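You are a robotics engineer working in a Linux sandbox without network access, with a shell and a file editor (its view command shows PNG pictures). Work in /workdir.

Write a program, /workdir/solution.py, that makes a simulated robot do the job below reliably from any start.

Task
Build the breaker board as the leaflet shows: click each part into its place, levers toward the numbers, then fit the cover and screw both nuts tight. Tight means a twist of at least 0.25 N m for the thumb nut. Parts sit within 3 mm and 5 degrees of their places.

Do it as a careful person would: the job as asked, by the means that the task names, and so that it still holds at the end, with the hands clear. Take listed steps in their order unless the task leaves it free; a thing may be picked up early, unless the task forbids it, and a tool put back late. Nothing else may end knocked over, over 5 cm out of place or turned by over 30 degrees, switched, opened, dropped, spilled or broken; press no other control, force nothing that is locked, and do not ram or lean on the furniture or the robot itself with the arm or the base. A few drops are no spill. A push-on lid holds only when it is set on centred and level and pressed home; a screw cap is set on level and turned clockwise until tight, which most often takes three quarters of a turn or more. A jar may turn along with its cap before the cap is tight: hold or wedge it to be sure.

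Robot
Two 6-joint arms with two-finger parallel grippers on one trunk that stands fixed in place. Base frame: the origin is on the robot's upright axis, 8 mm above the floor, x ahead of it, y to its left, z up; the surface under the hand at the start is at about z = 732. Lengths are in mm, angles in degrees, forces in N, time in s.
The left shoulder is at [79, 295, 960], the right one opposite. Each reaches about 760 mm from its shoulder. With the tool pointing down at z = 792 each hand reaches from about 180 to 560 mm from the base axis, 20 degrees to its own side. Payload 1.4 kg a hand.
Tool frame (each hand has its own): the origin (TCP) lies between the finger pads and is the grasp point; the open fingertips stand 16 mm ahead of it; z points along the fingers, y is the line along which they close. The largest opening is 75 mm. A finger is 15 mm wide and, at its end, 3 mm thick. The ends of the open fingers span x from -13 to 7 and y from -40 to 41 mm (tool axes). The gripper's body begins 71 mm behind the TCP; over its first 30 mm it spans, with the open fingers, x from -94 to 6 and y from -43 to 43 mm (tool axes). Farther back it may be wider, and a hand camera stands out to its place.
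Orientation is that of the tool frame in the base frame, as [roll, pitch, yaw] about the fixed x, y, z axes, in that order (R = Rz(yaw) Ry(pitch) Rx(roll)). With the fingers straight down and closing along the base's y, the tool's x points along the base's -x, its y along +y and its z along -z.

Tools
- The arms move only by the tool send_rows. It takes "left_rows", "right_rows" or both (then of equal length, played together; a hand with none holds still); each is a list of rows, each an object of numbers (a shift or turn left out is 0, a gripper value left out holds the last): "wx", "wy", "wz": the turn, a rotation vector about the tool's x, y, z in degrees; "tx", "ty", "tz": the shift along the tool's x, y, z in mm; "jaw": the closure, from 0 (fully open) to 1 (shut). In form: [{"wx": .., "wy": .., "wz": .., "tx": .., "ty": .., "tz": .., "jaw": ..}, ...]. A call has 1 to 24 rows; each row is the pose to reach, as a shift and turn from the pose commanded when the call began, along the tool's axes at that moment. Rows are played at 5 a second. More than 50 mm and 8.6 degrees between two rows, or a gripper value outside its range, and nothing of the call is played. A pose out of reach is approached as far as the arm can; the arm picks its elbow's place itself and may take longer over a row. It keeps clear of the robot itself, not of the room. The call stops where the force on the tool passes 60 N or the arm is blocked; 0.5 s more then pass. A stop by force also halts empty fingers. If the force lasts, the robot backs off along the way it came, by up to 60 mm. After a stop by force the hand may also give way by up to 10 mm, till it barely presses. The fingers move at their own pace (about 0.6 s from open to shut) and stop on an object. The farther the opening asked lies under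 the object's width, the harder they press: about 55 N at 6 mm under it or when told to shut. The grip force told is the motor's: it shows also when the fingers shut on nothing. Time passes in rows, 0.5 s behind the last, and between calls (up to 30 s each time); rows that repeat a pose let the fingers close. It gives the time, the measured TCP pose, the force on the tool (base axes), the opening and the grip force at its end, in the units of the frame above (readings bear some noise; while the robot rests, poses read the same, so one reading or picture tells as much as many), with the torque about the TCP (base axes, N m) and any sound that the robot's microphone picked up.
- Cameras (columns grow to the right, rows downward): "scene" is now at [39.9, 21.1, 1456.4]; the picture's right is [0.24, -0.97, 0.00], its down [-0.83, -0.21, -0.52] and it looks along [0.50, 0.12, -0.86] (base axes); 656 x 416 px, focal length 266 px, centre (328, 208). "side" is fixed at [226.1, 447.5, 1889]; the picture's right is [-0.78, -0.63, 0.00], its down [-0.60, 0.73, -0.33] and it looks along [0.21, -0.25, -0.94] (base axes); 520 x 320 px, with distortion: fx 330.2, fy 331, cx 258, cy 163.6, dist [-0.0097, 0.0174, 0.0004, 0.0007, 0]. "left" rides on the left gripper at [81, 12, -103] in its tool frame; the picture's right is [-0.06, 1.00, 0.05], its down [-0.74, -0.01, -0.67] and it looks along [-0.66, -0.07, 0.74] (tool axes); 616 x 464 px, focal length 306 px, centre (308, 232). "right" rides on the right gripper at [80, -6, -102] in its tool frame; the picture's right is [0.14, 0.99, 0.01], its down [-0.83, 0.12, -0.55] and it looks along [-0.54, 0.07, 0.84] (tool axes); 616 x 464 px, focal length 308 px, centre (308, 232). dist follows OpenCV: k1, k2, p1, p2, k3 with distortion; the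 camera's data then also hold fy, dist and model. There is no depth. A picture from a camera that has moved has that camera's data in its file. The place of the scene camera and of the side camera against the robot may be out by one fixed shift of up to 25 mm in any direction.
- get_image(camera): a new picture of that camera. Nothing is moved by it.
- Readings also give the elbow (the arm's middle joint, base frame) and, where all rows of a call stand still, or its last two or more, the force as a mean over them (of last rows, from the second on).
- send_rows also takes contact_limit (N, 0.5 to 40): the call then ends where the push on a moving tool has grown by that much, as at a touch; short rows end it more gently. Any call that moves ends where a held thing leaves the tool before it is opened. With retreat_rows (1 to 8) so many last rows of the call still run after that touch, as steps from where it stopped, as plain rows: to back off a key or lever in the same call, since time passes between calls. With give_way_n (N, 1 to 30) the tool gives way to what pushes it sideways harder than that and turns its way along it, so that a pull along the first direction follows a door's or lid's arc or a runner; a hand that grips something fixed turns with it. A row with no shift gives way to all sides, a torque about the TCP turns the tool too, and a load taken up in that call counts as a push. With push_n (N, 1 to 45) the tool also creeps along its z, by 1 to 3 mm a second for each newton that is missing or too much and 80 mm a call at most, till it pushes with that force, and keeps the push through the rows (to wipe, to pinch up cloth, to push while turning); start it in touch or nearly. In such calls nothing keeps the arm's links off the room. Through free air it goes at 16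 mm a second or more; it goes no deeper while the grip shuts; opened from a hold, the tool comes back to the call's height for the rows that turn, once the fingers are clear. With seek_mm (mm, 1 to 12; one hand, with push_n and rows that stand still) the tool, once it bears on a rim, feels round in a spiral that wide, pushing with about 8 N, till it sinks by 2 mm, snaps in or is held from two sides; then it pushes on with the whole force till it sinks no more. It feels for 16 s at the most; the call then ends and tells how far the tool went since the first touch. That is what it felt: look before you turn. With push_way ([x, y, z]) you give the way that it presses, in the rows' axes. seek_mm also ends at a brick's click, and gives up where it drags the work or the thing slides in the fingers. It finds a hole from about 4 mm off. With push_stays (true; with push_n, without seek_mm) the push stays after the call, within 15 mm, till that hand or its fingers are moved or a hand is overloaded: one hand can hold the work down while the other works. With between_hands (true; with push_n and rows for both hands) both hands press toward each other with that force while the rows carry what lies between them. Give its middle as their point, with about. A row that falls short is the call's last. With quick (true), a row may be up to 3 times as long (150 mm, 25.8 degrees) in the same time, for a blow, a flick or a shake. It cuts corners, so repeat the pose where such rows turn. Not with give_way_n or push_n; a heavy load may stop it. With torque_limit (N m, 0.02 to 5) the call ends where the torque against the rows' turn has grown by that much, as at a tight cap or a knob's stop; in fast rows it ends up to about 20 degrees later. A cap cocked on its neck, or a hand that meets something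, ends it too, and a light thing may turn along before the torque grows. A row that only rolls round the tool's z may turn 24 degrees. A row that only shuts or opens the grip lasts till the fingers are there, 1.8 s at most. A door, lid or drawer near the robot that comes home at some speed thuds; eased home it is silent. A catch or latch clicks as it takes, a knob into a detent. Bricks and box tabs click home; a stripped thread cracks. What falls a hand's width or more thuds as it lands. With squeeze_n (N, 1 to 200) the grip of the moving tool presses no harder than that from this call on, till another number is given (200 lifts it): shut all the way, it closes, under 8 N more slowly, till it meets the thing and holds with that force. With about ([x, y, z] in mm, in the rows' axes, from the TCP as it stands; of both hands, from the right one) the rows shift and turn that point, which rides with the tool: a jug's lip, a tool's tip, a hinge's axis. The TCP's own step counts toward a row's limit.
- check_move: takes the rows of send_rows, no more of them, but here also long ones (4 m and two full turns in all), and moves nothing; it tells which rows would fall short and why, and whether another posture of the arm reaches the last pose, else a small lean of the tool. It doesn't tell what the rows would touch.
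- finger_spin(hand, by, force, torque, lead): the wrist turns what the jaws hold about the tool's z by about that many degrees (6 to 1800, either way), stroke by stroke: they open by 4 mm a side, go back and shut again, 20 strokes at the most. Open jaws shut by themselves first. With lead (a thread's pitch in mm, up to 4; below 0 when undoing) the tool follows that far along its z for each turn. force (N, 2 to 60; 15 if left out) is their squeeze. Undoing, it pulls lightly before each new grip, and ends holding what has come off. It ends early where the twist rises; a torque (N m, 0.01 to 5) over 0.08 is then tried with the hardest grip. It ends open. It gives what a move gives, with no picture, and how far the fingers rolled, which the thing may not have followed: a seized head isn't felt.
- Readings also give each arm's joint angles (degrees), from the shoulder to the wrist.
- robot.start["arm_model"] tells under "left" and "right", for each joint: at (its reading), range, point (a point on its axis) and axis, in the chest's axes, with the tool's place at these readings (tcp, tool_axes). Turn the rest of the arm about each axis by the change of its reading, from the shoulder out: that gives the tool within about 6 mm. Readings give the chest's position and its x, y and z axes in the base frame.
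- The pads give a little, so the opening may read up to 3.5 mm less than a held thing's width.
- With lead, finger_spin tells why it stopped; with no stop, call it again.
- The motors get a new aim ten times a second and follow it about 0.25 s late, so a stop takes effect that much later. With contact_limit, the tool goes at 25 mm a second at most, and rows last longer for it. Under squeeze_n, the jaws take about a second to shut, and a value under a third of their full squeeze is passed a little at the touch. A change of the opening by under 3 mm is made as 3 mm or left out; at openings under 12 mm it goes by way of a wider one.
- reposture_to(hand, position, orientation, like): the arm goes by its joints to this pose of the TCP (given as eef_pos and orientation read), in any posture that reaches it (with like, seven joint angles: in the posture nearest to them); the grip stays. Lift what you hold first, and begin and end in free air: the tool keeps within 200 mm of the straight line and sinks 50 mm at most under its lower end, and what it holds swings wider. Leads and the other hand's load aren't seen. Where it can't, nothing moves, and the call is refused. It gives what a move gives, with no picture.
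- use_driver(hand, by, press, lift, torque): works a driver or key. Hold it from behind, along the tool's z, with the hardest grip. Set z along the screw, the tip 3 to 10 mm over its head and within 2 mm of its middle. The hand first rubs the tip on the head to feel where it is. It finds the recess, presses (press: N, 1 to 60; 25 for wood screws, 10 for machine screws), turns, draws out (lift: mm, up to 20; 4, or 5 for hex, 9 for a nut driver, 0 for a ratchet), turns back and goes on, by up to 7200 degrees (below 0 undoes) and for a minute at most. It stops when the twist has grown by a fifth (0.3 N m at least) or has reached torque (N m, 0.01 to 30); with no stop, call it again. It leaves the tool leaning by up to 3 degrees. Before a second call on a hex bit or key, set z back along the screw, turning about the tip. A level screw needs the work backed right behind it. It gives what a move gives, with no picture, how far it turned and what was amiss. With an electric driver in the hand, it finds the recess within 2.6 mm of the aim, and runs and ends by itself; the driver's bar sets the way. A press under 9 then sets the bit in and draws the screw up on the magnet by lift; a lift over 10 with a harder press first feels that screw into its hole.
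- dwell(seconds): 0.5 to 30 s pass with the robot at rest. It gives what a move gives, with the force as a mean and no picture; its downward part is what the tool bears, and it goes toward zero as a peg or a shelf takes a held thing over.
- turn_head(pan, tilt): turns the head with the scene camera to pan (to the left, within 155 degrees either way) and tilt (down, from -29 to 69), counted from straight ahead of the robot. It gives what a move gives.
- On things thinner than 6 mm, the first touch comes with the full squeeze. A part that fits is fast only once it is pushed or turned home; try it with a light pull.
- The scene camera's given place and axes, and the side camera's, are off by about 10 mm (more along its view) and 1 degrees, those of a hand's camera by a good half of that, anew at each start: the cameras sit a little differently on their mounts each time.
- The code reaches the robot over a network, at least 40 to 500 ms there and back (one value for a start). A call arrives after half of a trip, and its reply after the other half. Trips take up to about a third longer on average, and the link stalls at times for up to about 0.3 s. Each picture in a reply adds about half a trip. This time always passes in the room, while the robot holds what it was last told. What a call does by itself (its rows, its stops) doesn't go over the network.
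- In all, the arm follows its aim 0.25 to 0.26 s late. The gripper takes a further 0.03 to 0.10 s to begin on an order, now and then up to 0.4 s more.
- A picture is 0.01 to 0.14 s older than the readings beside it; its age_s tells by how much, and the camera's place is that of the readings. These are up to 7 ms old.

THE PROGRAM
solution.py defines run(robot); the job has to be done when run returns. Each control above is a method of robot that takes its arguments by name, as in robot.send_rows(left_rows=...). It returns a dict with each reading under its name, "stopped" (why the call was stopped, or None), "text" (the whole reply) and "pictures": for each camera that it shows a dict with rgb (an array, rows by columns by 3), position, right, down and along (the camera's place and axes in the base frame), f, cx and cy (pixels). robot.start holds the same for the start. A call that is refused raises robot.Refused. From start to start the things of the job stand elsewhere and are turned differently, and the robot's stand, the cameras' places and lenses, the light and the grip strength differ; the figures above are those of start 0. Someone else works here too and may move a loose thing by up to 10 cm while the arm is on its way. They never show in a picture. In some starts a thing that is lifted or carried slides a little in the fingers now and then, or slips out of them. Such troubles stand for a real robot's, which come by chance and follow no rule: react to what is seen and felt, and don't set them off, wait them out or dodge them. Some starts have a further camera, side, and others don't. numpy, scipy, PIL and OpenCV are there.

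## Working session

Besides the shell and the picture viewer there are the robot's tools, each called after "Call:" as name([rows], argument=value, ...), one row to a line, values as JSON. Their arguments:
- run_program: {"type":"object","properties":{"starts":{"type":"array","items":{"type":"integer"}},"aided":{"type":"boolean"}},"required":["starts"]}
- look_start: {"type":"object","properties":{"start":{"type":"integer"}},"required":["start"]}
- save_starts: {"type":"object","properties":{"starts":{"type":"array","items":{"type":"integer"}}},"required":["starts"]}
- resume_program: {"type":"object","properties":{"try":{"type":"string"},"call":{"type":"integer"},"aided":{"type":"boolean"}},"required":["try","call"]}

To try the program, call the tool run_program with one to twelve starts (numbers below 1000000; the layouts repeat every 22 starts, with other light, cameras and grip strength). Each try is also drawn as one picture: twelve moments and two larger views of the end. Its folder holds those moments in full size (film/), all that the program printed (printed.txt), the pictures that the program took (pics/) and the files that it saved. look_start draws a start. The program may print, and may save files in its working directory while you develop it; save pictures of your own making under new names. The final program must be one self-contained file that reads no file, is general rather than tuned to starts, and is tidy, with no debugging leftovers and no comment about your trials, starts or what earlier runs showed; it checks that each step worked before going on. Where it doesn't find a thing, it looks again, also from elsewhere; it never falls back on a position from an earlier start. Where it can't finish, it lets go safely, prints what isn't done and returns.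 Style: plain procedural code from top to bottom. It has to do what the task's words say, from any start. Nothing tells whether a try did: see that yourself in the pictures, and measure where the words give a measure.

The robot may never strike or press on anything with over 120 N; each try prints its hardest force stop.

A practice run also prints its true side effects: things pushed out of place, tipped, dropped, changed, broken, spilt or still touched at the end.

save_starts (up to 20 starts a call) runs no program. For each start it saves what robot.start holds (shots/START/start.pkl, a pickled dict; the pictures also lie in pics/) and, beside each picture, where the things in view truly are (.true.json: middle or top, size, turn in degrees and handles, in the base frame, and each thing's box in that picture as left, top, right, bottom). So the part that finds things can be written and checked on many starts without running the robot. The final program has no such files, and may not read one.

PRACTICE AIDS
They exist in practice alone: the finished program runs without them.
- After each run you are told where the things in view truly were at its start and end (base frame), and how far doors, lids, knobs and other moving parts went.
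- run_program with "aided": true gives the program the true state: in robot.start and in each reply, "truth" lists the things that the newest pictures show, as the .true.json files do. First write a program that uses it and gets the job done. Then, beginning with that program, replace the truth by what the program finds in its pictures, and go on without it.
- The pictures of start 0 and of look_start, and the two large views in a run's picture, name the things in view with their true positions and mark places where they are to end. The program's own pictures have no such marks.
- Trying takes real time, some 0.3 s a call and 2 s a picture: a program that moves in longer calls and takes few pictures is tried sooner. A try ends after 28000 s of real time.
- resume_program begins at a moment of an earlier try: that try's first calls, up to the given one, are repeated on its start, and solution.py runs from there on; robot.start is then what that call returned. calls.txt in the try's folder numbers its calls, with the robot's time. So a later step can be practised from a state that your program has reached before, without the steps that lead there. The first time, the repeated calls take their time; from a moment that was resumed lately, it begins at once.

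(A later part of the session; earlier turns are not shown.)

```bash
cd /workdir && cat src/45_finding.py src/50_motion.py
```

```text
# ---------------------------------------------------------------- finding things anew

LARGE, NOSE = ('plate', 'cover'), 3
PLAIN = [PAINTS.index(name) for name in ('table', 'grey', 'white', 'slate', 'steel', 'black')]


def level_grid(middle, cell, reach):
    steps = np.arange(-reach, reach + 1) * cell
    return middle + np.dstack([*np.meshgrid(steps, steps), np.zeros((len(steps),) * 2)])


def on_level(view, image, points):
    return sample(image, project(view, carry(inv(camera_of(view)), points)))


def unexplained(view, paint):
    """The pixels where this paint can't belong to a known thing."""
    mask = view.free.copy()
    for thing, T in things_in_sight(view):
        if thing.kind not in LARGE or paint in PLAIN:
            for hull in thing.shape.hulls:
                fill(mask, project(view, carry(T, hull * S.scale)), 0)
    return cv2.erode(mask, np.ones((5, 5)))


def key_solid(kind):
    """The solid by which a kind of thing catches the eye."""
    return 2 if kind == 'nut' else NOSE if kind in MODULES and MODULES[kind][0] not in ('white', 'black') else 0


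def peaks(worth, apart, least, count):
    worth, found = worth.copy(), []
    while len(found) < count and worth.max() > least:
        row, column = np.unravel_index(worth.argmax(), worth.shape)
        found.append((row, column))
        cv2.circle(worth, (int(column), int(row)), apart, float(least), -1)
    return found


def sight_lines(view, kind):
    """Rays from the camera along which a thing of this kind may be, each with its promise and the view."""
    eye, paint = camera_of(view)[:3, 3], S.shapes[kind].paint[key_solid(kind)]
    cell = 1.3 if kind == 'nut' else 4.0
    points = level_grid(np.r_[eye[:2], table_z() + (NUT_TOP if kind == 'nut' else 30)], cell, int(480 / cell))
    near = (size(points - eye) < (620 if kind in LARGE else 540)) & (np.abs(points[..., :2] - [520, 0]) < [420, 780]).all(2)
    if kind == 'nut':
        light = on_level(view, view.value, points)
        ring = (np.abs(size(level_grid(0, cell, 7)) - 7.2 * S.scale) < 1.3).astype(np.uint8)
        warm = on_level(view, likeness(view, PAINTS.index('brass')) * unexplained(view, paint), points)
        worth = (cv2.erode(light, ring) - light) / (cv2.dilate(light, ring) + 5) * ramp(cv2.blur(warm, (13, 13)), 0.05, 0.3)
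        found = peaks(worth * near, 15, 0.08, 4)
    else:
        worth = on_level(view, likeness(view, paint) * unexplained(view, paint), points)
        width = 12 if kind in LARGE else 3.5 if paint in PLAIN else 2
        worth = cv2.GaussianBlur(worth, (0, 0), width) - 0.8 * cv2.GaussianBlur(worth, (0, 0), 3 * width)
        found = peaks(worth * near, int(3 * width + 6), 0.1, 4 if paint in PLAIN and kind not in LARGE else 3)
    return [(worth[at] * (1.6 - size(points[at] - eye) / 500), view, points[at] - eye) for at in found]


def guesses(view, kind, ray, gains):
    """Poses on the table along a ray, with how well their paints explain the picture, the best first."""
    shape, key, eye, found = S.shapes[kind], key_solid(kind), camera_of(view)[:3, 3], []
    anchor = (shape.low[key] + shape.high[key]) / 2 * S.scale * ([0, 0, 1] if kind in LARGE else 1)
    cell, reach, slack, step = (6.0, 34, 22, 7.5) if kind in LARGE else (3.0, 26, 4 if key else 8, 15)
    for rest in resting_poses(kind):
        key_place = carry(rest, anchor)
        middle = eye + ray * (table_z() + key_place[2] - eye[2]) / ray[2]
        if kind == 'nut':
            return [(1.0, pose(middle - key_place) @ rest)]
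        seen = {paint: on_level(view, gain, level_grid(middle, cell, reach + slack)) for paint, gain in gains.items()}
        rays = level_grid(middle, cell, reach) - eye
        for heading in np.arange(0, 180 if kind in LARGE else 360, step):
            T = pose(middle) @ rot(2, heading) @ pose(-key_place) @ rest
            solid = cast(shape, carry(inv(T), eye) / S.scale, rays.reshape(-1, 3) @ T[:3, :3])[1].reshape(rays.shape[:2])
            rim = cv2.dilate((solid >= 0).astype(np.uint8), np.ones((5, 5))) > 0
            paints = np.where(solid >= 0, shape.paint[solid], rim - 1)
            score = sum(cv2.matchTemplate(seen[paint], (paints == paint).astype(np.float32), cv2.TM_CCORR) for paint in seen)
            _, best, _, at = cv2.minMaxLoc(score)
            found.append((best / np.sqrt(rim.sum()), shift(*(np.array(at) - slack) * cell, 0) @ T))
    kept = []
    for score, T in sorted(found, key=lambda guess: -guess[0]):
        if all(size(twist(inv(T) @ other)[3:]) > 25 for _, other in kept) and len(kept) < 3:
            kept.append((score, T))
    return kept


def paint_score(view, thing, T):
    """How well the paints on a thing's faces agree with the picture, and the part of it that shows."""
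    shape = thing.shape
    box = project(view, carry(T, shape.box * S.scale))
    pixels = np.stack(np.meshgrid(*np.linspace(box.min(0), box.max(0), 45).T), -1).reshape(-1, 2)
    solid = cast(shape, inv(T)[:3, 3] / S.scale, np.c_[pixels - view.centre, np.full(len(pixels), view.f)] @ T[:3, :3])[1]
    shown = (solid >= 0) & (sample(view.free, pixels) > 0.99)
    paints, counts = np.unique(shape.paint[solid[shown]], return_counts=True)
    scores = [sample(likeness(view, paint), pixels[shown & (shape.paint[solid] == paint)]).mean() for paint in paints]
    nose = ramp((solid[shown] == NOSE).sum(), 0, 0.08 * shown.sum() + 1) if thing.kind in MODULES else 1
    return nose * np.sqrt(counts) @ scores / (np.sqrt(counts).sum() + 1e-9), shown.sum() / max(1, (solid >= 0).sum())


def fit_guess(view, thing, T, leaning):
    """The fit near a guessed pose in the base frame, whichever way round does better, with its worth."""
    fits = []
    level = np.sqrt(np.diag(doubt_of(chain(seen_from(view, 'table'), shift(*T[:2, 3], 0)))))
    upward, tipping = (12, 14) if leaning else (level[2] + 1, level[3:5].max() + 0.5)
    T = inv(camera_of(view)) @ T
    for _ in range(1 if thing.kind in (*BARS, 'nut', 'blanking module') else 2):
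        doubt = level_doubt(thing, camera_of(view) @ T, 4 + 0.4 * upward + 6 * (thing.kind in LARGE), 6, upward, tipping)
        fit = fit_shape(view, thing.shape, T, doubt, hiding(view, thing, T), good=0.85)
        if fit is None or fit.match < 0.3:
            break
        fit.paint, fit.shown = paint_score(view, thing, fit.T)
        fit.worth = fit.match + 0.5 * fit.paint - 4 / fit.count - ramp(fit.shown, 0.8 if thing.kind in LARGE else 0.95, 0)
        fit.worth += {'cover': 0.1, 'light breaker': -0.1, 'blanking module': -0.1}.get(thing.kind, 0)
        fits.append(fit)
        T = fit.T @ rot(2, 180)
    return fits


def revisit(view):
    note_travel(S.arms[view.hand], view.q)


def discover(views, thing, least=1.0, leaning=False):
    """Searches pictures for a thing whose place isn't known; tells whether it is found."""
    def gain(paint):
        rival = np.maximum(likeness(view, 0), 0.45) if paint else 0.3
        return cv2.blur((likeness(view, paint) - rival) * unexplained(view, paint), (3, 3)) * (1 if paint in PLAIN else 2)

    best, source = Record(worth=0.0), None
    lines = sorted((line for view in views for line in sight_lines(view, thing.kind)), key=lambda line: -line[0])
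    for tried, (_, view, ray) in enumerate(lines[:12]):
        if best.worth < 1.22 - 0.04 * min(tried, 3):
            revisit(view)
            for score, T in guesses(view, thing.kind, ray, {paint: gain(paint) for paint in {0, *thing.shape.paint}}):
                for fit in fit_guess(view, thing, T, leaning) if score > 0 else ():
                    if fit.worth > best.worth:
                        best, source = fit, view
    note_guess(source, thing, best)  #DEV
    if best.worth < least - 0.05 * (thing.kind == 'nut'):
        return False
    revisit(source)
    T = inv(pose_of('table')) @ camera_of(source) @ best.T
    T = T if leaning else laid(thing, T)
    assign(thing, 'table', T, level_doubt(thing, T, 200, 60, *((30, 30) if leaning else ())))
    source.fits.append((thing, best))
    learn_fit(seen_from(source, thing), best, 0.25)
    for view in views:
        if view is not source and in_sight(view, inv(camera_of(view)) @ pose_of(thing), thing.shape):
            revisit(view)
            fit = match_thing(view, thing)
            if convincing(fit) and fit.match > 0.7 + 0.008 * fit.strain and fit.count > 45:
                view.fits.append((thing, fit))
                learn_fit(seen_from(view, thing), fit, 0.25)
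    return True


def solve_afresh(views):
    """Works the whole estimate out again from the first pictures at once, which undoes early errors."""
    for _ in range(3):
        weight, pull = np.zeros_like(S.doubt), np.zeros(len(S.doubt))
        for item in S.unknowns:
            off = twist(inv(item.value) @ item.first) if item.value.ndim == 2 else item.first - item.value
            weight[item.at, item.at], pull[item.at] = item.doubts ** -2.0, off / item.doubts ** 2
        for thing in known_things():
            thing.place.value, pull[thing.place.at] = laid(thing, thing.place.value), 0
            weight[np.ix_(thing.place.at, thing.place.at)] = inv(level_doubt(thing, thing.place.value, 200, 60, 0.3, 0.15))
        for view in views:
            revisit(view)
            drift, H, g = S.arms[view.hand].drift, np.zeros_like(weight), np.zeros_like(pull)
            drift.value, pull[drift.at] = np.eye(4), 0
            for thing, fit in view.fits:
                T, slopes = seen_from(view, thing)
                miss = twist(inv(T) @ pose(fit.T[:3, 3] * (1 if thing in HANDS else S.scale / fit.scale), fit.T[:3, :3]))
                slack = FIT_FLOOR + (slopes[:, drift.at] * DRIFT ** 2) @ slopes[:, drift.at].T
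                strain = miss @ np.linalg.solve(4 * np.eye(6) + fit.H @ slack, fit.H @ miss)
                soften = inv(4 * np.eye(6) + fit.H @ FIT_FLOOR) / (1 + (strain / 25) ** 2)
                H, g = H + slopes.T @ soften @ fit.H @ slopes, g + slopes.T @ soften @ (fit.H @ miss + fit.g)
            share = H[:, drift.at] @ inv(H[np.ix_(drift.at, drift.at)] + np.diag(DRIFT ** -2))
            rest = ~np.isin(np.arange(len(pull)), drift.at)
            weight += (H - share @ H[drift.at]) * np.outer(rest, rest)
            pull += (g - share @ g[drift.at]) * rest
        S.doubt = inv(weight)
        amend(S.doubt @ pull)
# ---------------------------------------------------------------- moving

STIFFNESS = np.radians([78.0, 78.0, 78.0, 10.5, 10.5, 10.5])
BACKLASH = np.array([0.11, 0, 0, 0.1, 0.17, 0.08])
SAG_MOST = np.array([0.4, 1.5, 1.5, 3.0, 3.0, 1.0])
AIM_LOW, AIM_HIGH = np.array([-120, -80, -68, -87, -87, -117]), np.array([120, 115, 84, 87, 87, 117])


class Setback(Exception):
    """A step didn't go as planned."""


def read_pose(reply, hand):
    return pose(reply[hand + '_eef_pos'], Rotation.from_euler('xyz', reply[hand + '_orientation'], degrees=True).as_matrix())


def note_reply(reply):
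    for hand, arm in S.arms.items():
        q = inverse(hand, read_pose(reply, hand))
        note_travel(arm, np.clip(arm.q, q - BACKLASH, q + BACKLASH))
        arm.gap, arm.force = reply[hand + '_finger_gap'], np.array(reply[hand + '_wrist_force'])
    S.reply = reply
    return reply


def friction(hand, q):
    """How far each joint trails its aim: the part that follows its motion, and the steady part."""
    load = weight_torques(hand, q)
    return (np.array([0.4, 1.25 + 0.13 * (max(load[1], 3) - 9), 0.9, 1.25, 1.3, 0.9]),
            np.array([0, -0.27, -0.2, 0, 0, 0]) + S.arms[hand].sag)


def straining(hand, q, force, point=(0, 0, 0)):
    """How far the joints' aims must lie ahead for the tool to bear on a point of its frame with a force."""
    force = forward(hand, q)[:3, :3].T @ force
    slopes = adjoint(inv(pose(point))) @ jacobian(hand, q)
    return np.degrees(slopes[:3].T @ force) / 1000 / STIFFNESS


def play(aims, gaps=None, rest=2, **options):
    """Plays rows of joint aims for one hand or both, then some rows of rest; long steps are divided."""
    poses = {hand: [S.arms[hand].aim] for hand in aims}
    for i in range(max(len(rows) for rows in aims.values()) + rest):
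        steps = {hand: (poses[hand][-1], forward(hand, rows[min(i, len(rows) - 1)].clip(AIM_LOW, AIM_HIGH)))
                 for hand, rows in aims.items()}
        changes = [twist(inv(A) @ B) for A, B in steps.values()]
        parts = 1 + int(max(max(size(change[:3]) / 49, size(change[3:]) / 8.4) for change in changes))
        for hand, (A, B) in steps.items():
            poses[hand] += [between(A, B, (k + 1) / parts) for k in range(parts)]
    for first in range(1, len(poses[hand]), 24):
        rows = {}
        for hand in aims:
            back, jaw = inv(S.arms[hand].aim), {'jaw': float(1 - gaps[hand] / 75)} if gaps else {}
            rows[hand + '_rows'] = [dict(zip(('tx', 'ty', 'tz', 'wx', 'wy', 'wz'), twist(back @ T).tolist()), **jaw)
                                    for T in poses[hand][first:first + 24]]
        reply = note_reply(S.robot.send_rows(**rows, **options))
        cut = [hand for hand in aims if reply['stopped'] or hand + ' hand out of reach' in reply['text']]
        for hand in aims:
            S.arms[hand].aim = read_pose(reply, hand) if hand in cut else poses[hand][first:first + 24][-1]
        if cut:
            log('CUT', brief(reply))  #DEV
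            raise Setback('a move was cut short')
    return reply


def lead(hand, path):
    """Aims that run ahead of a path of joint angles by what friction holds back."""
    path = np.array([S.arms[hand].q, *path])
    aims = []
    for i in range(1, len(path)):
        drag, sag = friction(hand, path[i])
        way = path[min(i + 1, len(path) - 1)] - path[max(0, min(i - 1, len(path) - 3))]
        aims.append(path[i] + sag + drag * np.clip(way / 0.08, -1, 1))
    return aims


def line(hand, start, end, step):
    change = twist(inv(start) @ end)
    count = 1 + int(max(size(change[:3]) / step, size(change[3:]) / min(7, step / 3)))
    return [joints_for(hand, between(start, end, (i + 1) / count)) for i in range(count)]


def swing(start, end):
    count = 1 + int(np.abs(end - start).max() / 6)
    return list(np.linspace(start, end, count + 1)[1:])


def glide(hand, T, step=15.0, gap=None):
    play({hand: lead(hand, line(hand, tool_of(hand), T, step))}, None if gap is None else {hand: gap})


def relax(hand):
    """Sets the aim where the arm rests, so that it strains against nothing."""
    arm = S.arms[hand]
    start, end = inverse(hand, arm.aim), arm.q + friction(hand, arm.q)[1]
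    play({hand: swing(start, end)})


def settle(hand, T, within=1.0, point=(0, 0, 8), upward=2.0, turning=1.0, drop=0.0, tries=6):
    """Brings a point of the tool to its place in the pose T, moving as few joints as will do. With a drop
    it stops that much higher, where the shoulder alone will bring it down. Gives the number of moves."""
    arm = S.arms[hand]
    level = adjoint(inv(pose(point, T[:3, :3].T)))
    if drop:
        arc = level @ jacobian(hand, arm.q)[:, 1]
        level[:2] -= np.outer(arc[:2] / arc[2], level[2])
    level /= np.array([within, within, upward, 1.3, 1.3, turning])[:, None]
    choices = np.array(list(np.ndindex((2,) * 6))[1:], bool)
    for attempt in range(tries):
        miss = level @ twist(inv(tool_of(hand)) @ T) + [0, 0, drop / upward, 0, 0, 0]
        log('  settle', np.round(miss, 1), arm.sag)  #DEV
        if max(size(miss[:2]), *np.abs(miss[2:])) < 1:
            return attempt
        slopes, steps = level @ jacobian(hand, arm.q), np.zeros(choices.shape)
        for step, moving in zip(steps, choices):
            step[moving] = np.linalg.lstsq(slopes[:, moving], miss, rcond=None)[0]
        scatter = (size(slopes.T) * size(inv(jacobian(hand, arm.q)) * [1.2, 1.2, 1.2, 0.1, 0.1, 0.1])) ** 2
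        step = steps[np.argmin(size(steps @ slopes.T - miss) ** 2 + 0.1 * choices @ scatter)]
        goal = arm.q + step
        drag, sag = friction(hand, goal)
        play({hand: [goal + sag + np.sign(step) * (drag - 0.05)]})
        log('  stepped', step, goal - arm.q)  #DEV
        arm.sag = np.clip(arm.sag + np.where(step != 0, 0.3 * np.clip(goal - arm.q, -1.5, 1.5), 0), -SAG_MOST, SAG_MOST)
    return tries


def bear_down(hand, depth, point, aside=None):
    """Lowers the tool by the shoulder alone, while the wrist may draw it aside."""
    arm = S.arms[hand]
    slopes = adjoint(inv(pose(point, tool_of(hand)[:3, :3].T))) @ jacobian(hand, arm.q)
    drag, sag = friction(hand, arm.q)
    down = np.eye(6)[1] * (drag[1] - depth / slopes[2, 1])
    if aside is None:
        aims = np.linspace(np.eye(6)[1] * drag[1], down, 2 + int(depth / 4))[1:]
    else:
        step = np.r_[0, 0, 0, np.linalg.solve(slopes[[0, 1, 5], 3:], aside)]
        step += drag * np.clip(2.5 * step / np.abs(step).max(), -1, 1)
        aims = np.linspace(down + 0.3 * step, down + step, 8)
    play({hand: list(arm.q + sag + aims)})


def set_jaws(hand, gap, squeeze=200):
    note_reply(S.robot.send_rows(**{hand + '_rows': [{'jaw': float(1 - gap / 75)}]}, squeeze_n=squeeze))
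    return S.arms[hand].gap
```

```bash
cd /workdir && cat src/60_planning.py
```

```text
# ---------------------------------------------------------------- choosing grips and places

WORK_LOW, WORK_HIGH = np.array([-80, -35, -50, -78, -68, -110]), np.array([80, 100, 76, 80, 68, 110])
CARRY_HEIGHT, CELL, GRID = 108.0, 4.0, (450, 300)
REGRIP_COST = 7.0


def gripper_balls(hand, gaps):
    """Middles (one set for each opening) and radii of balls that fill a gripper, its wrist and its camera."""
    balls = []
    for z, back, thick in ((14.5, -8, 3), (9, -13, 4.2), (3, -18, 5.2), (-4, -24, 6.5), (-12, -31, 8.2),
                           (-21, -40, 12), (-32, -56, 16.5), (-46, -90, 21)):
        for x in np.linspace(back + thick / 2, 7 - thick / 2, 2 + int((7 - back - thick) / max(thick, 11))):
            balls += [(x, k * thick / 2, z, thick / 2, k) for k in (-1, 1)]
    balls += [(x, y, -71, 21, 0) for x in (-78, -55, -33, -10) for y in (-29, 0, 29)]
    balls += [(-44, 0, -110, 34, 0), (-44, 0, -165, 52, 0)]
    balls.append((*carry(S.arms[hand].mount.value, np.array([0, 0, -11.0])), 21, 0))
    balls = np.array(balls)
    return balls[:, :3] + np.multiply.outer(np.asarray(gaps) / 2, balls[:, 4:] * [0, 1, 0]), balls[:, 3]


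def blocks_of(shape, T):
    thick = (shape.high - shape.low).min(1) > 2
    return [(inv(T @ pose((low + high) / 2)), (high - low) / 2)
            for low, high in zip(shape.low[thick] * S.scale, shape.high[thick] * S.scale)]


def obstacles(*without):
    return [block for thing in known_things() if thing.parent not in HANDS and not any(thing is other for other in without)
            for block in blocks_of(thing.shape, pose_of(thing))]


def clearance(middles, radii, blocks):
    """How far each set of balls stays from the blocks."""
    least = np.full(len(middles), 99.0)
    for back, half in blocks:
        near = size(carry(back, middles[:, 0])) < size(half) + 240
        out = np.abs(carry(back, middles[near])) - half
        least[near] = np.minimum(least[near], (size(np.maximum(out, 0)) - radii).min(1))
    return least


def tightness(room):
    return np.where(room > 1, 16 * np.exp(-np.maximum(room, 0) / 4), np.inf)


def opening_for(width):
    return np.minimum(width + 20, 75)


def grip_families(kind):
    """Where a thing can be pinched: the point, the turn that lays y along the closing line, width, cost and use."""
    across_x, across_y, across_z = rot(2, 90), np.eye(4), rot(0, 90)
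    if kind in MODULES:
        w = MODULES[kind][1]
        return ([((0, 0, 56), across_y, 45, 0, 'fit')]
                + [((x, 0, 58.5), across_y, 45, 0.5, 'fit') for x in (0, 0.4 * w, -0.4 * w)]
                + [((0, y, z), across_x, 2 * w, cost, 'move') for y, z, cost in ((0, 42, 0), (0, 56, 1), (-28, 35, 2), (28, 35, 2))]
                + [((x, y, 22), across_z, 44, 2, 'move') for x in (0.4 * w, -0.4 * w) for y in (-35, 35)])
    if kind in BARS:
        return ([((x, 0, 18), across_y, 11.4, abs(x) / 6, 'fit') for x in (0, -7, 7)]
                + [((x, y, 14), across_z, BAR_TOP, abs(x) / 25, 'pass') for x in (0, -23, 23) for y in (-4, 4)])
    if kind == 'nut':
        return [((0, 0, z), rot(2, angle), 23.4, 0, 'fit') for angle in range(0, 180, 15) for z in (10, 11.5)]
    if kind == 'cover':
        return ([((0, 36.8, 61.5), across_y, 12.7, 0, 'fit')]
                + [((x, 36.8, 61.5), across_y, 12.7, 0, 'move') for x in (-32, 32)]
                + [((x, RAIL_Y, 45), across_x, 29, 1, 'move') for x in (-135.5, 135.5)]
                + [((x, -55.3, 45), across_y, 39.4, 1 + abs(x) / 100, 'move') for x in (-85, -45, 0, 45, 85)])
    return [((x, RAIL_Y, 44), rot(2, angle), 11, 0, 'move') for x in (-STUD_X, STUD_X) for angle in range(0, 180, 15)]


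def grips_of(thing):
    """All grips on a kind of thing, as tool poses in its frame."""
    if thing.kind not in S.grips:
        rows = [(pose(np.multiply(point, S.scale)) @ across @ rot(2, flip) @ rot(1, angle) @ shift(0, 0, -8),
                 width * S.scale, cost, use) for point, across, width, cost, use in grip_families(thing.kind)
                for flip in (0, 180) for angle in np.arange(0, 360, 7.5)]
        tools, widths, costs, uses = (np.array(column) for column in zip(*rows))
        middles, radii = gripper_balls('left', opening_for(widths))
        room = clearance(carry(tools, middles), radii, blocks_of(thing.shape, np.eye(4)))
        keep = room > 0.5
        S.grips[thing.kind] = Record(tools=tools[keep], widths=widths[keep], uses=uses[keep],
                                     costs=(costs + 3 * ramp(room, 4, 0))[keep])
    return S.grips[thing.kind]


def posture_cost(hand, tools):
    q = inverse(hand, tools)
    margin = np.minimum(q - WORK_LOW, WORK_HIGH - q)
    cost = ramp(margin, 18, 0) ** 2 @ [2, 2, 2, 1, 2, 1.5] + 6 * ramp(q[..., 2], 15, -50) ** 2
    wrist, camera = (tools[..., :3, 3] + tools[..., :3, :3] @ point for point in (-np.array(TOOL), np.array([88, 0, -112])))
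    clear = (size((wrist - SHOULDER[hand])[..., :2]) > 170) & (size((camera - SHOULDER[hand])[..., :2]) > 130)
    return np.where((margin.min(-1) > 0) & clear & (wrist[..., 0] > 150) & (camera[..., 0] > 130), cost, np.inf)


def reach_cost(hand, tools):
    """The cost of the postures at tool poses and above them."""
    return posture_cost(hand, tools) + 0.2 * posture_cost(hand, shift(0, 0, 90) @ tools)


def table_cost(hand, tools, widths):
    middles, radii = gripper_balls(hand, opening_for(widths))
    room = (middles * tools[:, None, 2, :3]).sum(2) + tools[:, 2, 3:] - radii - table_z()
    tips, rest = room[:, radii < 3].min(1), room[:, radii > 5].min(1)
    upright = (tips > -0.5) & (np.abs(tools[:, 2, 1]) < 0.6) & (tools[:, 2, 2] < -0.3)
    return np.where(upright, 2 * ramp(tips, 2, -1) + 0.5 * tightness(rest) + 2 * (1 + tools[:, 2, 2]), np.inf)


def crowding_cost(hand, tools, widths, blocks):
    middles, radii = gripper_balls(hand, opening_for(widths))
    return tightness(clearance(carry(tools, middles), radii, blocks))


def grip_costs(thing, T, blocks, before=0.0):
    """For both hands, the cost of each grip on the thing at the pose T, added to a cost before."""
    grips = grips_of(thing)
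    tools, costs = T @ grips.tools, np.zeros((2, len(grips.costs))) + grips.costs / 2 + before
    for hand, cost in zip(HANDS, costs):
        cost += reach_cost(hand, tools)
        live = np.isfinite(cost)
        cost[live] += table_cost(hand, tools[live], grips.widths[live])
        live = np.isfinite(cost)
        cost[live] += crowding_cost(hand, tools[live], grips.widths[live], blocks)
    return costs


def resting_poses(kind):
    """The ways a thing can lie on the table, with its middle over the origin; upright comes first."""
    turns = [np.eye(4)]
    if kind in MODULES:
        turns += [rot(1, 90), rot(1, -90), rot(0, 90), rot(0, -90)] + [rot(1, 180)] * (kind == 'blanking module')
    if kind in BARS:
        turns += [rot(0, 90), rot(0, -90)]
    shape = S.shapes[kind]
    return [shift(0, 0, np.ptp(carry(T, shape.box)[:, 2]) * S.scale / 2) @ T @ pose(-shape.middle * S.scale) for T in turns]


def cells(points):
    return points[..., :2] / CELL + [0, GRID[0] / 2]


def outline(thing, T=None):
    return carry(pose_of(thing) if T is None else T, thing.shape.box * S.scale)


def room_map(*without):
    """The distance from each cell of the table to the nearest thing or kept lane."""
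    free = 1 - S.lane
    for thing in known_things():
        if thing.parent not in HANDS and not any(thing is other for other in without):
            fill(free, cells(outline(thing)), 0)
    return cv2.distanceTransform(free, cv2.DIST_L2, 5) * CELL


def learn_ground():
    """The table is known to lie between the things that stand on it."""
    inside = np.zeros(GRID, np.uint8)
    fill(inside, cells(np.concatenate([outline(thing) for thing in known_things()])), 1)
    S.ground = CELL * (cv2.distanceTransform(inside, cv2.DIST_L2, 5) - cv2.distanceTransform(1 - inside, cv2.DIST_L2, 5))


def footprint(thing, rest):
    """Points in the thing's frame that cover the table under it in a resting pose."""
    half = outline(thing, rest).max(0)
    xs, ys = (np.linspace(-reach, reach, 2 + int(reach / 12)) for reach in half[:2])
    return carry(inv(rest), np.array([(x, y, 0) for x in xs for y in ys]))


def free_spots(thing):
    """For each resting pose: poses on free table, and their costs."""
    room, groups = room_map(thing), []
    rows, columns = np.nonzero((room > 20) & (S.ground > 4) & (np.arange(GRID[1]) * CELL < 620))
    for rest in resting_poses(thing.kind)[:3] if len(rows) else ():
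        chosen = S.random.integers(0, len(rows), 6000)
        spots = rot(2, S.random.uniform(-180, 180, len(chosen)))
        spots[:, :3, 3] = np.c_[columns[chosen] * CELL, (rows[chosen] - GRID[0] / 2) * CELL, np.full(len(chosen), table_z())]
        under = cells(carry(spots @ rest, footprint(thing, rest)))
        inside = sample(S.ground, under)
        costs = (tightness((sample(room, under).min(1) - 8) / 2.5) + size(spots[:, :2, 3] - middle_of(thing)[:2]) / 400
                 + np.where(inside.min(1) > -0.3 * size(thing.shape.box[0] - thing.shape.middle) - 8,
                            3 * ramp(inside.min(1), 5, -25), np.inf))
        keep = np.flatnonzero(np.isfinite(costs))[:1500]
        groups.append((shift(0, 0, table_z()) @ rest, spots[keep] @ rest, costs[keep]))
    return groups


def rough_costs(thing, costs, rest, spots):
    """The least cost of any of the rated grips at each spot, other things left aside."""
    grips, least = grips_of(thing), np.full(len(spots), np.inf)
    for hand, cost in zip(HANDS, costs):
        cost = cost + table_cost(hand, rest @ grips.tools, grips.widths)
        for i in np.argsort(cost)[:16]:
            if np.isfinite(cost[i]):
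                least = np.minimum(least, cost[i] + reach_cost(hand, spots @ grips.tools[i]))
    return least


def slide_path(thing, start, end):
    """Poses along which a thing is drawn over the table: it turns only once it is well on its way."""
    middle = pose(thing.shape.middle * S.scale)
    return [pose(between(start @ middle, end @ middle, part)[:3, 3], between(start, end, part ** 2)[:3, :3]) @ inv(middle)
            for part in np.linspace(0, 1, 13)[1:]]


def slide_costs(thing, spot, picks, blocks, room):
    path = np.array(slide_path(thing, pose_of(thing), spot))
    touching = (sample(room, cells(carry(path, footprint(thing, resting_poses(thing.kind)[0])))) < 5).any(1)
    costs = grip_costs(thing, spot, blocks, picks) + 12 * touching.sum()
    for T in path[2:-1:3]:
        costs = np.maximum(costs, grip_costs(thing, T, blocks, np.where(np.isfinite(costs), picks, np.inf)))
    return costs


def as_plan(costs, spot=None, extra=0.0):
    side, grip = np.unravel_index(costs.argmin(), costs.shape)
    return Record(hand=HANDS[side], grip=grip, spot=spot, cost=costs.min() + extra)


def plan_move(thing, goal, direct=True):
    """The next grip, and the spot to set the thing down at unless the grip serves the goal at once."""
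    blocks = obstacles(thing)
    picks = grip_costs(thing, pose_of(thing), blocks, thing.tried)
    best = as_plan(picks + goal, extra=0 if direct else np.inf)
    if best.cost < picks.min() + goal.min() + REGRIP_COST or np.isinf(picks.min()):
        return best
    groups, room = free_spots(thing), room_map(thing)
    if not groups:
        return best
    spots, costs = (np.concatenate([group[k] for group in groups]) for k in (1, 2))
    there = np.concatenate([rough_costs(thing, picks, *group[:2]) for group in groups])
    for _ in range(3):
        onward = costs + REGRIP_COST + np.concatenate([rough_costs(thing, goal, *group[:2]) for group in groups])
        for i in np.argsort(there + onward)[:120]:
            if there[i] + onward[i] < best.cost - 1.5:
                move = (slide_costs(thing, spots[i], picks, blocks, room) if thing.kind == 'cover'
                        else grip_costs(thing, spots[i], blocks, picks))
                plan = as_plan(move, spots[i], costs[i] + REGRIP_COST + grip_costs(thing, spots[i], blocks, goal).min())
                best = min(best, plan, key=lambda option: option.cost)
        if best.cost < picks.min() + onward.min() + REGRIP_COST + 6 or np.isinf(onward.min(initial=np.inf)):
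            break
        varied = np.argsort(onward + S.random.uniform(0, 12, len(onward)))[:30]
        goal = np.min([grip_costs(thing, spots[i], blocks, onward[i]) for i in varied], 0)
    return best


def spot_for(hand, thing):
    """Where a hand can set down its load as it holds it."""
    before = np.full((2, len(grips_of(thing).costs)), np.inf)
    before[HANDS.index(hand), thing.grip] = 0
    blocks, options = obstacles(thing), []
    for rest, spots, costs in free_spots(thing):
        for i in np.argsort(costs + rough_costs(thing, before, rest, spots))[:60]:
            options.append((costs[i] + grip_costs(thing, spots[i], blocks, before).min(), spots[i]))
    return min([(30.0, thing.origin)] + options, key=lambda option: option[0])[1]


def fit_costs(thing, seats):
    """The cost of each grip for putting the thing into the best of these poses."""
    grips = grips_of(thing)
    lean = np.degrees(np.arccos(np.clip(-grips.tools[:, 2, 2], -1, 1)))
    costs = np.where((grips.uses == 'fit') & (lean < (1 if thing.kind == 'nut' else 40)), (lean / 25) ** 4, np.inf)
    blocks = obstacles(thing, *([S.plate] if S.lane.any() else []))
    return np.min([grip_costs(thing, seat, [] if S.lane.any() else blocks, costs) for seat in seats], 0)


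def passing_pairs(thing):
    """Grips to give and to take a thing by, and how near the two grippers come for each pair."""
    grips = grips_of(thing)
    if not hasattr(grips, 'pairs'):
        giving = np.flatnonzero((grips.uses == 'pass') & (grips.tools[:, 1, 2] * grips.tools[:, 1, 3] < -5))
        taking = np.flatnonzero((grips.uses == 'fit') & (grips.tools[:, 2, 2] < -0.85))
        middles, radii = gripper_balls('left', opening_for(grips.widths) + 6)
        balls = carry(grips.tools, middles)
        room = np.array([[(cdist(balls[a], balls[b]) - radii - radii[:, None]).min() for b in taking] for a in giving])
        grips.pairs = giving, taking, tightness(room)
    return grips.pairs


def taking_costs(thing, giver, grip, seats):
    giving, taking, near = passing_pairs(thing)
    costs = np.full(len(grips_of(thing).costs), np.inf)
    costs[taking] = fit_costs(thing, seats)[HANDS.index(OTHER[giver]), taking] + near[list(giving).index(grip)]
    return costs


def plan_passing(thing, giver, held, takes):
    """The best of the rated grips for the other hand, the thing's pose at the meeting, and the cost."""
    best = (np.inf, None, None)
    meetings = np.tile(np.eye(4), (len(S.turns), 1, 1))
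    meetings[:, :3, :3], meetings[:, :3, 3] = S.turns, (370, 0, table_z() + 175)
    giving = posture_cost(giver, meetings @ held) + 0.3 * posture_cost(giver, meetings @ held @ shift(0, 0, -50))
    meetings, giving = meetings[np.isfinite(giving)], giving[np.isfinite(giving)]
    for i in np.argsort(takes)[:6]:
        tools = meetings @ grips_of(thing).tools[i]
        costs = takes[i] + giving + posture_cost(OTHER[giver], tools) + 0.3 * posture_cost(OTHER[giver], tools @ shift(0, 0, -60))
        for hand, T in ((giver, meetings @ held), (OTHER[giver], tools)):
            wrist = -T[:, :3, :3] @ np.array(TOOL)
            costs += 8 * ramp(wrist[:, 1] * SIDE[hand], 120, 60) + 8 * ramp(wrist[:, 2], 70, -10)
            costs[(wrist[:, 1] * SIDE[hand] < 50) | (wrist[:, 2] < -10)] = np.inf
        if costs.min(initial=np.inf) < best[0]:
            best = (costs.min(), i, meetings[costs.argmin()])
    return best


def goal_costs(thing, seats):
    """As fit_costs, but a bar may also get there by way of the other hand."""
    costs = fit_costs(thing, seats)
    if thing.kind in BARS:
        giving, taking, near = passing_pairs(thing)
        costs[:, giving] = (near + costs[::-1, None, taking]).min(2) + 4
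    return costs


def lane_of(drag):
    """The cells that the plate and the low parts of the grippers sweep."""
    lane = np.zeros(GRID, np.uint8)
    for T in [pose_of(S.plate)] + drag.path:
        fill(lane, cells(outline(S.plate, T)), 1)
        for hand, grip in drag.grips.items():
            middles, radii = gripper_balls(hand, 30.0)
            middles = carry(T @ grips_of(S.plate).tools[grip], middles)
            fill(lane, cells(middles[middles[:, 2] - radii < table_z() + 84]), 1)
    return cv2.dilate(lane, cv2.getStructuringElement(cv2.MORPH_ELLIPSE, (7, 7)))


def things_in(lane):
    def crosses(thing):
        own = np.zeros(GRID, np.uint8)
        fill(own, cells(outline(thing)), 1)
        return (own & lane).any()
    return [thing for thing in known_things() if thing.parent == 'table' and thing is not S.plate and crosses(thing)]


def work_cost(T):
    """How awkward the plate's far ends are for the hands when it has the pose T."""
    along = T[:3, 0] * np.sign(T[1, 0])
    ends = [(hand, T[:3, 3] - 105 * S.scale * SIDE[hand] * along + [0, 0, 72], bearing(-SIDE[hand] * along)) for hand in HANDS]
    return sum(min(posture_cost(hand, tool_down(place, heading, 22)), 12) for hand, place, heading in ends)


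def plan_drag():
    """Where both hands are to draw the plate by its studs, so that each of them reaches all of its slots."""
    start, grips, drags = pose_of(S.plate), grips_of(S.plate), []
    sides = np.sign(grips.tools[:, 0, 3] * start[1, 0]) * [[1], [-1]]
    picks = grip_costs(S.plate, start, [], np.where(sides > 0, 0, np.inf))
    picks += np.minimum(grip_costs(S.plate, start, obstacles(S.plate)), 20)
    for x in (330, 355, 380, 405, 430):
        for y in (-50, -25, 0, 25, 50):
            for heading in (-10, 0, 10):
                end = shift(x, y, table_z()) @ rot(2, heading + 90 * np.sign(start[1, 0]))
                costs = grip_costs(S.plate, end, [], picks)
                drag = Record(path=slide_path(S.plate, start, end), grips=dict(zip(HANDS, costs.argmin(1))))
                drag.lane = lane_of(drag)
                crossed = things_in(drag.lane)
                drag.cost = (0.3 * costs.min(1).sum() + 2.5 * work_cost(end) + abs(heading) / 20
                             + 30 * ramp(sample(S.ground, cells(end[None, :3, 3]))[0], 60, 15)
                             + sum(12 if thing.kind == 'cover' else 2 for thing in crossed))
                drags.append(drag)
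    return min(drags, key=lambda drag: drag.cost)
```

```bash
cd /workdir && cat src/70_handling.py src/75_fitting.py src/78_survey.py
```

```text
# ---------------------------------------------------------------- carrying things

def load_of(hand):
    return next((thing for thing in S.things if thing.parent == hand), None)


def raised(hand, T, height=CARRY_HEIGHT):
    """The tool pose T, lifted till the gripper and its load are this high over the table."""
    middles, radii = gripper_balls(hand, 60.0)
    lowest, load = (carry(T, middles)[:, 2] - radii).min(), load_of(hand)
    if load:
        lowest = min(lowest, outline(load, T @ load.place.value)[:, 2].min())
    return shift(0, 0, max(0, table_z() + height - lowest)) @ T


def go(hand, T, gap=None):
    """Goes up, over all things and down to the tool pose T."""
    start, end = raised(hand, tool_of(hand)), raised(hand, T)
    across = [raised(hand, true_tool(hand, q)) for q in swing(joints_for(hand, start), joints_for(hand, end))]
    path = line(hand, tool_of(hand), start, 22) + [joints_for(hand, step) for step in across] + line(hand, end, T, 18)
    play({hand: lead(hand, path)}, None if gap is None else {hand: gap})


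def park(hand):
    frames = links(hand, S.arms[hand].q)
    if min(frames[k][1, 3] * SIDE[hand] for k in (3, 6)) < 310:
        go(hand, tool_down((290, 380 * SIDE[hand], table_z() + 230), 20 * SIDE[hand]))


def travel(hand, T, gap=None):
    park(OTHER[hand])
    go(hand, T, gap)


def sight(hand, thing, needed=True):
    """Makes sure that a loose thing is still where it was."""
    view = look(hand, [thing], 1)
    if not view.found and (needed or well_in_sight(view, thing)):
        S.doubted.append(thing)
        raise Setback(f"the {thing.kind} isn't where it was")


def reach_round(hand, thing, grip):
    """Lowers the open fingers on both sides of a thing."""
    grips = grips_of(thing)

    def over(height):
        return shift(0, 0, height) @ pose_of(thing) @ grips.tools[grip]

    go(hand, raised(hand, over(0)), opening_for(grips.widths[grip]))
    sight(hand, thing, needed=False)
    hover = outline(thing)[:, 2].max() - over(0)[2, 3] + 28
    glide(hand, over(hover))
    sight(hand, thing)
    settle(hand, over(hover), 3, upward=6, turning=2.5, tries=3)
    glide(hand, over(8), 8)
    look(hand, [thing], 0)
    settle(hand, over(0), 1.5, upward=3, turning=1.5, drop=7, tries=4)
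    bear_down(hand, tool_of(hand)[2, 3] - over(0)[2, 3], (0, 0, 8))
    relax(hand)
    log('  round', thing.kind, twist(inv(over(0)) @ tool_of(hand)))  #DEV


def pinch(hand, thing, grip):
    width = grips_of(thing).widths[grip]
    log('  pinch', thing.kind, width, set_jaws(hand, 0))  #DEV
    if not -5 < set_jaws(hand, 0) - width < 2.5:
        S.doubted.append(thing)
        raise Setback(f"the fingers didn't get the {thing.kind}")


def take(hand, thing, grip):
    """Shuts the fingers, which draws the thing square between them."""
    pinch(hand, thing, grip)
    tool = grips_of(thing).tools[grip]
    miss = twist(inv(tool_of(hand)) @ pose_of(thing) @ tool) * [1, 0, 1, 0, 1, 0]
    assign(thing, hand, nudge(miss) @ inv(tool), spread(tool, [1.5, 0.7, 1.5, 1.5, 2, 1.5]))
    thing.grip = grip


def watch_load(hand, also=()):
    """Sees how the load sits in the fingers now; it may have slid."""
    load = load_of(hand)
    tool = inv(load.place.value)
    if S.arms[hand].gap < grips_of(load).widths[load.grip] - 6:
        raise Setback(f'the {load.kind} slipped')
    add_doubt(load.place, spread(tool, [0.2, 0.1, 0.2, 0.2, 0.4, 0.2]))
    view = look(hand, [load, *also], 0)
    if load not in view.found:
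        add_doubt(load.place, spread(tool, [4, 0.5, 4, 1, 8, 1]))
        if not track(view, load):
            raise Setback(f"the {load.kind} can't be made out in the fingers")
    return view


def pick(hand, thing, grip):
    park(OTHER[hand])
    reach_round(hand, thing, grip)
    thing.origin = pose_of(thing)
    take(hand, thing, grip)
    glide(hand, raised(hand, tool_of(hand)), 18)
    watch_load(hand)
    log('  held', twist(thing.place.value @ grips_of(thing).tools[grip]))  #DEV


def laid(thing, T):
    """The pose on the table in which a thing comes to rest from the pose T."""
    rest = max(resting_poses(thing.kind), key=lambda rest: rest[2, :3] @ T[2, :3])
    A = T @ inv(rest)
    return shift(*carry(T, thing.shape.middle * S.scale)[:2], 0) @ rot(2, bearing(A[:2, 0] + [A[1, 1], -A[0, 1]])) @ rest


def leave(thing, T, along, turning):
    T = laid(thing, T)
    assign(thing, 'table', T, level_doubt(thing, T, along, turning))


def let_go(hand, width):
    relax(hand)
    set_jaws(hand, opening_for(width))


def put_down(hand, spot):
    thing = load_of(hand)

    def over(height):
        return shift(0, 0, table_z() + height) @ laid(thing, spot) @ inv(thing.place.value)

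    travel(hand, raised(hand, over(0)))
    watch_load(hand)
    glide(hand, over(12))
    look(hand, [thing], 1)
    middle = carry(thing.place.value, thing.shape.middle * S.scale)
    settle(hand, over(0), 4, middle, upward=5, turning=3, drop=10, tries=2)
    bear_down(hand, outline(thing)[:, 2].min() - table_z() + 3, middle)
    let_go(hand, S.arms[hand].gap)
    leave(thing, pose_of(thing), 3, 3)
    glide(hand, shift(0, 0, 45) @ tool_of(hand))
    found = look(hand, [thing], 1).found
    glide(hand, raised(hand, tool_of(hand)), 25)
    if not found:
        S.doubted.append(thing)
        raise Setback(f"the {thing.kind} didn't stay as it was put")


def draw(thing, grips, end):
    """Draws a large thing over the table with one hand or both."""
    for hand in HANDS:
        park(hand)
    for hand, grip in grips.items():
        reach_round(hand, thing, grip)
    for hand, grip in grips.items():
        pinch(hand, thing, grip)
    stops = [pose_of(thing)] + slide_path(thing, pose_of(thing), end)
    holds = {hand: inv(stops[0]) @ tool_of(hand) for hand in grips}
    path = [shift(0, 0, 2) @ between(A, B, part) for A, B in zip(stops, stops[1:]) for part in (0.5, 1)]
    try:
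        play({hand: lead(hand, [joints_for(hand, T @ hold) for T in path]) for hand, hold in holds.items()})
    finally:
        poses = [tool_of(hand) @ inv(hold) for hand, hold in holds.items()]
        leave(thing, between(poses[0], poses[-1], 0.5), 5, 3)
    for hand, grip in grips.items():
        let_go(hand, grips_of(thing).widths[grip])
    for hand in grips:
        glide(hand, raised(hand, tool_of(hand), CARRY_HEIGHT + 20))
    for hand in grips:
        sight(hand, thing)


def pass_over(giver, seats):
    """Hands a bar to the other hand, which takes it by its flanks."""
    thing, taker = load_of(giver), OTHER[giver]
    grips, held = grips_of(thing), inv(thing.place.value)
    cost, grip, meeting = plan_passing(thing, giver, held, taking_costs(thing, giver, thing.grip, seats))
    log('  meeting', cost, grip, meeting)  #DEV
    if np.isinf(cost):
        raise Setback(f"the hands can't meet at the {thing.kind}")

    def before(distance):
        return pose_of(thing) @ grips.tools[grip] @ shift(0, 0, -distance)

    travel(giver, shift(0, 90 * SIDE[giver], 0) @ meeting @ held @ shift(0, 0, -30))
    go(taker, shift(0, 50 * SIDE[taker], 0) @ meeting @ grips.tools[grip] @ shift(0, 0, -60), opening_for(grips.widths[grip]))
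    glide(giver, meeting @ held)
    settle(giver, meeting @ held, 8, upward=8, turning=3, tries=1)
    relax(giver)
    watch_load(giver)
    for distance, within in ((60, 8), (30, 2), (0, 1.5)):
        glide(taker, before(distance), 10)
        if not look(taker, [thing], 0).found and distance == 30:
            raise Setback(f"the {thing.kind} can't be made out in the other hand")
        if distance < 60:
            settle(taker, before(distance), within, upward=within, turning=1.5, tries=4)
    relax(taker)
    take(taker, thing, grip)
    let_go(giver, S.arms[giver].gap)
    glide(giver, tool_of(giver) @ shift(0, 0, -50), 10)
    glide(giver, shift(0, 60 * SIDE[giver], 0) @ tool_of(giver), 30)
    park(giver)
    watch_load(taker)
    log('  held', twist(thing.place.value @ grips.tools[grip]))  #DEV
# ---------------------------------------------------------------- fitting parts to the plate

def rims_of(kind):
    """The heights over its seat at which a part must be in line along the plate and across it."""
    return np.multiply({'cover': (16, 16), 'nut': (13, 13)}.get(kind, (4.5, 4.5) if kind in BARS else (10, 6.5)), S.scale)


def offset_from(seat, thing):
    """How far a thing is off its seat, along the plate's axes."""
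    miss = twist(inv(pose_of(S.plate) @ seat) @ pose_of(thing))
    return (miss.reshape(2, 3) @ seat[:3, :3].T).ravel()


def board_marks(hand):
    """The plate and the fitted parts that tell best where the board is."""
    fitted = [thing for thing in S.things if thing.parent is S.plate and thing.kind != 'nut']
    return [S.plate] + (fitted[::-1][:9:2] if load_of(hand).kind in ('cover', 'nut') else [])


def push(hand, q, forces, point):
    """Presses straight down on a point of the tool's frame, with the arm at the joint angles q."""
    drag, sag = friction(hand, q)
    return play({hand: [q + sag + np.eye(6)[1] * drag + straining(hand, q, (0, 0, -force), point) for force in forces]}, rest=0)


def set_in(hand, seat):
    """Lowers the load past the rims round its seat."""
    thing = load_of(hand)
    rims = rims_of(thing.kind)
    aside = 5 if thing.kind in MODULES else 0

    def over(x, y, height):
        return pose_of(S.plate) @ shift(x, y, height) @ seat @ inv(thing.place.value)

    travel(hand, raised(hand, over(2 * aside, 0, 0)))
    watch_load(hand, board_marks(hand))
    settle(hand, raised(hand, over(aside, 0, 0)), 3, upward=12, turning=1.5, tries=2)
    for attempt in range(7):
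        foot = carry(thing.place.value, np.array([0, RAIL_Y, COVER_TOP]) * (thing.kind == 'cover'))
        glide(hand, over(aside, 0, rims[0] + 8), 10)
        arc = (adjoint(inv(pose(foot, (inv(tool_of(hand)) @ pose_of(S.plate))[:3, :3]))) @ jacobian(hand, S.arms[hand].q))[:3, 1]
        x, y = (0, 0.6, -0.6, 0, 1.2, -1.2, 0)[attempt], (rims[0] - rims[1]) * arc[1] / arc[2]
        for _ in range(4):
            watch_load(hand, board_marks(hand))
            if settle(hand, over(x, y, rims[0]), 0.7, foot, 2.5, 0.35 if thing.kind == 'cover' else 0.6, 7, 4) == 0:
                break
        log('  ABOVE', attempt, offset_from(seat, thing), arc / arc[2])  #DEV
        bear_down(hand, offset_from(seat, thing)[2] - rims[1] + 4, foot)
        for slide in range(3):
            watch_load(hand, board_marks(hand))
            miss = offset_from(seat, thing)
            log('  DOWN', thing.kind, hand, attempt, slide, miss)  #DEV
            if miss[2] < rims[1] - 1.5:
                return foot
            if miss[2] > rims[0] - 0.5 or slide == 2:
                break
            way = -pose_of(S.plate)[:2, :2] @ miss[:2]
            bear_down(hand, 4, foot, np.r_[way + unit(way) * (4 + 2 * slide), -miss[5]])
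        glide(hand, shift(0, 0, 12) @ tool_of(hand), 6)
    raise Setback(f"the {thing.kind} won't go into its place")


def click_in(hand, seat):
    thing = load_of(hand)
    foot = set_in(hand, seat)
    heard = push(hand, joints_for(hand, pose_of(S.plate) @ shift(0, 0, 1) @ seat @ inv(thing.place.value)), (2, 5, 5), foot)['text']
    watch_load(hand, board_marks(hand))
    log('  PUSHED', offset_from(seat, thing), S.arms[hand].force, 'heard' in heard and heard[heard.find('heard'):][:30])  #DEV
    if offset_from(seat, thing)[2] > 4:
        raise Setback(f'the {thing.kind} is caught over its seat')
    q = S.arms[hand].q
    for force in (12,) if thing.kind == 'cover' else (13, 20, 27, 34, 41, 46):
        if 'snap' not in heard:
            heard = push(hand, q, (force - 4, force), foot)['text']
            log('  press', force, S.arms[hand].force, 'heard' in heard and heard[heard.find('heard'):][:30])  #DEV
    play({hand: swing(inverse(hand, S.arms[hand].aim), q + friction(hand, q)[1])})
    watch_load(hand, board_marks(hand))
    log('  SEATED', thing.kind, hand, offset_from(seat, thing))  #DEV
    if 'snap' not in heard and thing.kind != 'cover':
        raise Setback(f"the {thing.kind} didn't click")
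    let_go(hand, S.arms[hand].gap)
    assign(thing, S.plate, seat, np.diag([0.5, 0.5, 0.3, 0.3, 0.3, 0.5]) ** 2)
    glide(hand, raised(hand, tool_of(hand)))


def screw_on(hand, seat):
    raise Setback('todo')
# ---------------------------------------------------------------- keeping track of the table

KIT = ('plate', 'main switch', 'earth leakage unit', 'surge arrester', 'geyser breaker', 'plug breaker', 'plug breaker',
       'stove breaker', 'neutral bar', 'earth bar', 'cover', 'light breaker', 'light breaker', 'blanking module', 'nut', 'nut')
ROUNDS = ((((330, 110), (590, 110), (700, 380), (490, 480), (250, 430)), 345, 0),
          (((240, 90), (450, 0), (430, 280), (700, 150), (680, 580), (420, 620), (180, 480)), 320, -30))


def view_of(hand, place, height=340.0, aside=0.0):
    """Takes a picture that looks down on a place of the table, past the hand's fingers."""
    mount = S.arms[hand].mount.value
    turns, tilts = (grid.ravel() for grid in np.meshgrid(np.arange(-60, 61, 15), np.arange(-25, 41, 5)))
    tools = rot(2, bearing(place - SHOULDER[hand][:2]) + turns) @ rot(1, 180 - tilts)
    rays = tools[:, :3, :3] @ mount[:3, :3] @ [0, -0.3, 1]
    tools[:, :3, 3] = np.r_[place, table_z()] + rays * height / rays[:, 2:] - tools[:, :3, :3] @ mount[:3, 3]
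    costs = posture_cost(hand, tools) + np.abs(tilts) / 8 + np.abs(turns - aside) / 15
    if np.isfinite(costs.min()):
        travel(hand, tools[costs.argmin()], 75)
    return take_view(hand)


def lost_things():
    return [thing for thing in S.things if thing.parent is None]


def search(views, least=1.0, leaning=False):
    postures = {hand: arm.q for hand, arm in S.arms.items()}
    for view in views:
        view.fits = [(thing, fit) for thing, fit in view.fits if thing not in lost_things()]
    for thing in lost_things():
        if discover(views, thing, least, leaning) and S.ground is None:
            solve_afresh(views)
    for hand, q in postures.items():
        note_travel(S.arms[hand], q)


def survey(places, height, aside):
    """Pictures of the whole table, each hand taking its own side."""
    views = []
    for hand in HANDS:
        for x, y in places:
            views.append(view_of(hand, np.array([x, y * SIDE[hand]]), height, aside * SIDE[hand]))
            learn_mount(views[-1])
            review(views[-1])
    return views


def review(view):
    """Follows the things in a picture, and gives up the places of small loose ones that plainly aren't there."""
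    for thing, T in sorted(things_in_sight(view), key=lambda item: size(item[1][:3, 3]) + 400 * (item[0].kind == 'nut')):
        if size(T[:3, 3]) < 520 and not track(view, thing) and thing.parent == 'table' and thing.kind not in LARGE:
            if well_in_sight(view, thing) and getattr(match_thing(view, thing), 'match', 1) < 0.4:
                thing.parent = None


def find_all(near=()):
    """Looks for the things whose places aren't known: near these places first, then all over the table."""
    views = []
    for place in near:
        for height, aside in ((340, 0), (300, 45), (300, -45)):
            if lost_things():
                views.append(view_of(HANDS[int(place[1] < 0)], place[:2], height, aside))
                review(views[-1])
                search(views[-1:], 1.12)
    search(views, 1.12, leaning=True)
    search(views)
    for places, height, aside in ROUNDS:
        if lost_things():
            views += survey(places, height, aside)
            search(views, 1.1)
    for least, leaning in ((1.0, False), (1.0, True), (0.9, False)):
        search(views, least, leaning)
    log('FOUND', [t.kind for t in lost_things()])  #DEV
    if lost_things():
        raise Setback("can't find the " + ', the '.join(thing.kind for thing in lost_things()))


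def free_hands():
    """Takes the empty hands off everything, then sets down what a hand still holds."""
    for hand, arm in S.arms.items():
        thing = load_of(hand)
        if thing and arm.gap < 4:
            leave(thing, pose_of(thing), 50, 90)
            S.doubted.append(thing)
        if not load_of(hand):
            let_go(hand, arm.gap)
            if load_of(OTHER[hand]) and size(tool_of('left')[:3, 3] - tool_of('right')[:3, 3]) < 120:
                glide(hand, tool_of(hand) @ shift(0, 0, -50), 10)
        glide(hand, raised(hand, tool_of(hand)))
    for hand in HANDS:
        if load_of(hand):
            put_down(hand, spot_for(hand, load_of(hand)))


def recover():
    free_hands()
    near = [middle_of(thing) for thing in S.doubted if thing.parent == 'table']
    while S.doubted:
        S.doubted.pop().parent = None
    find_all(near)
```

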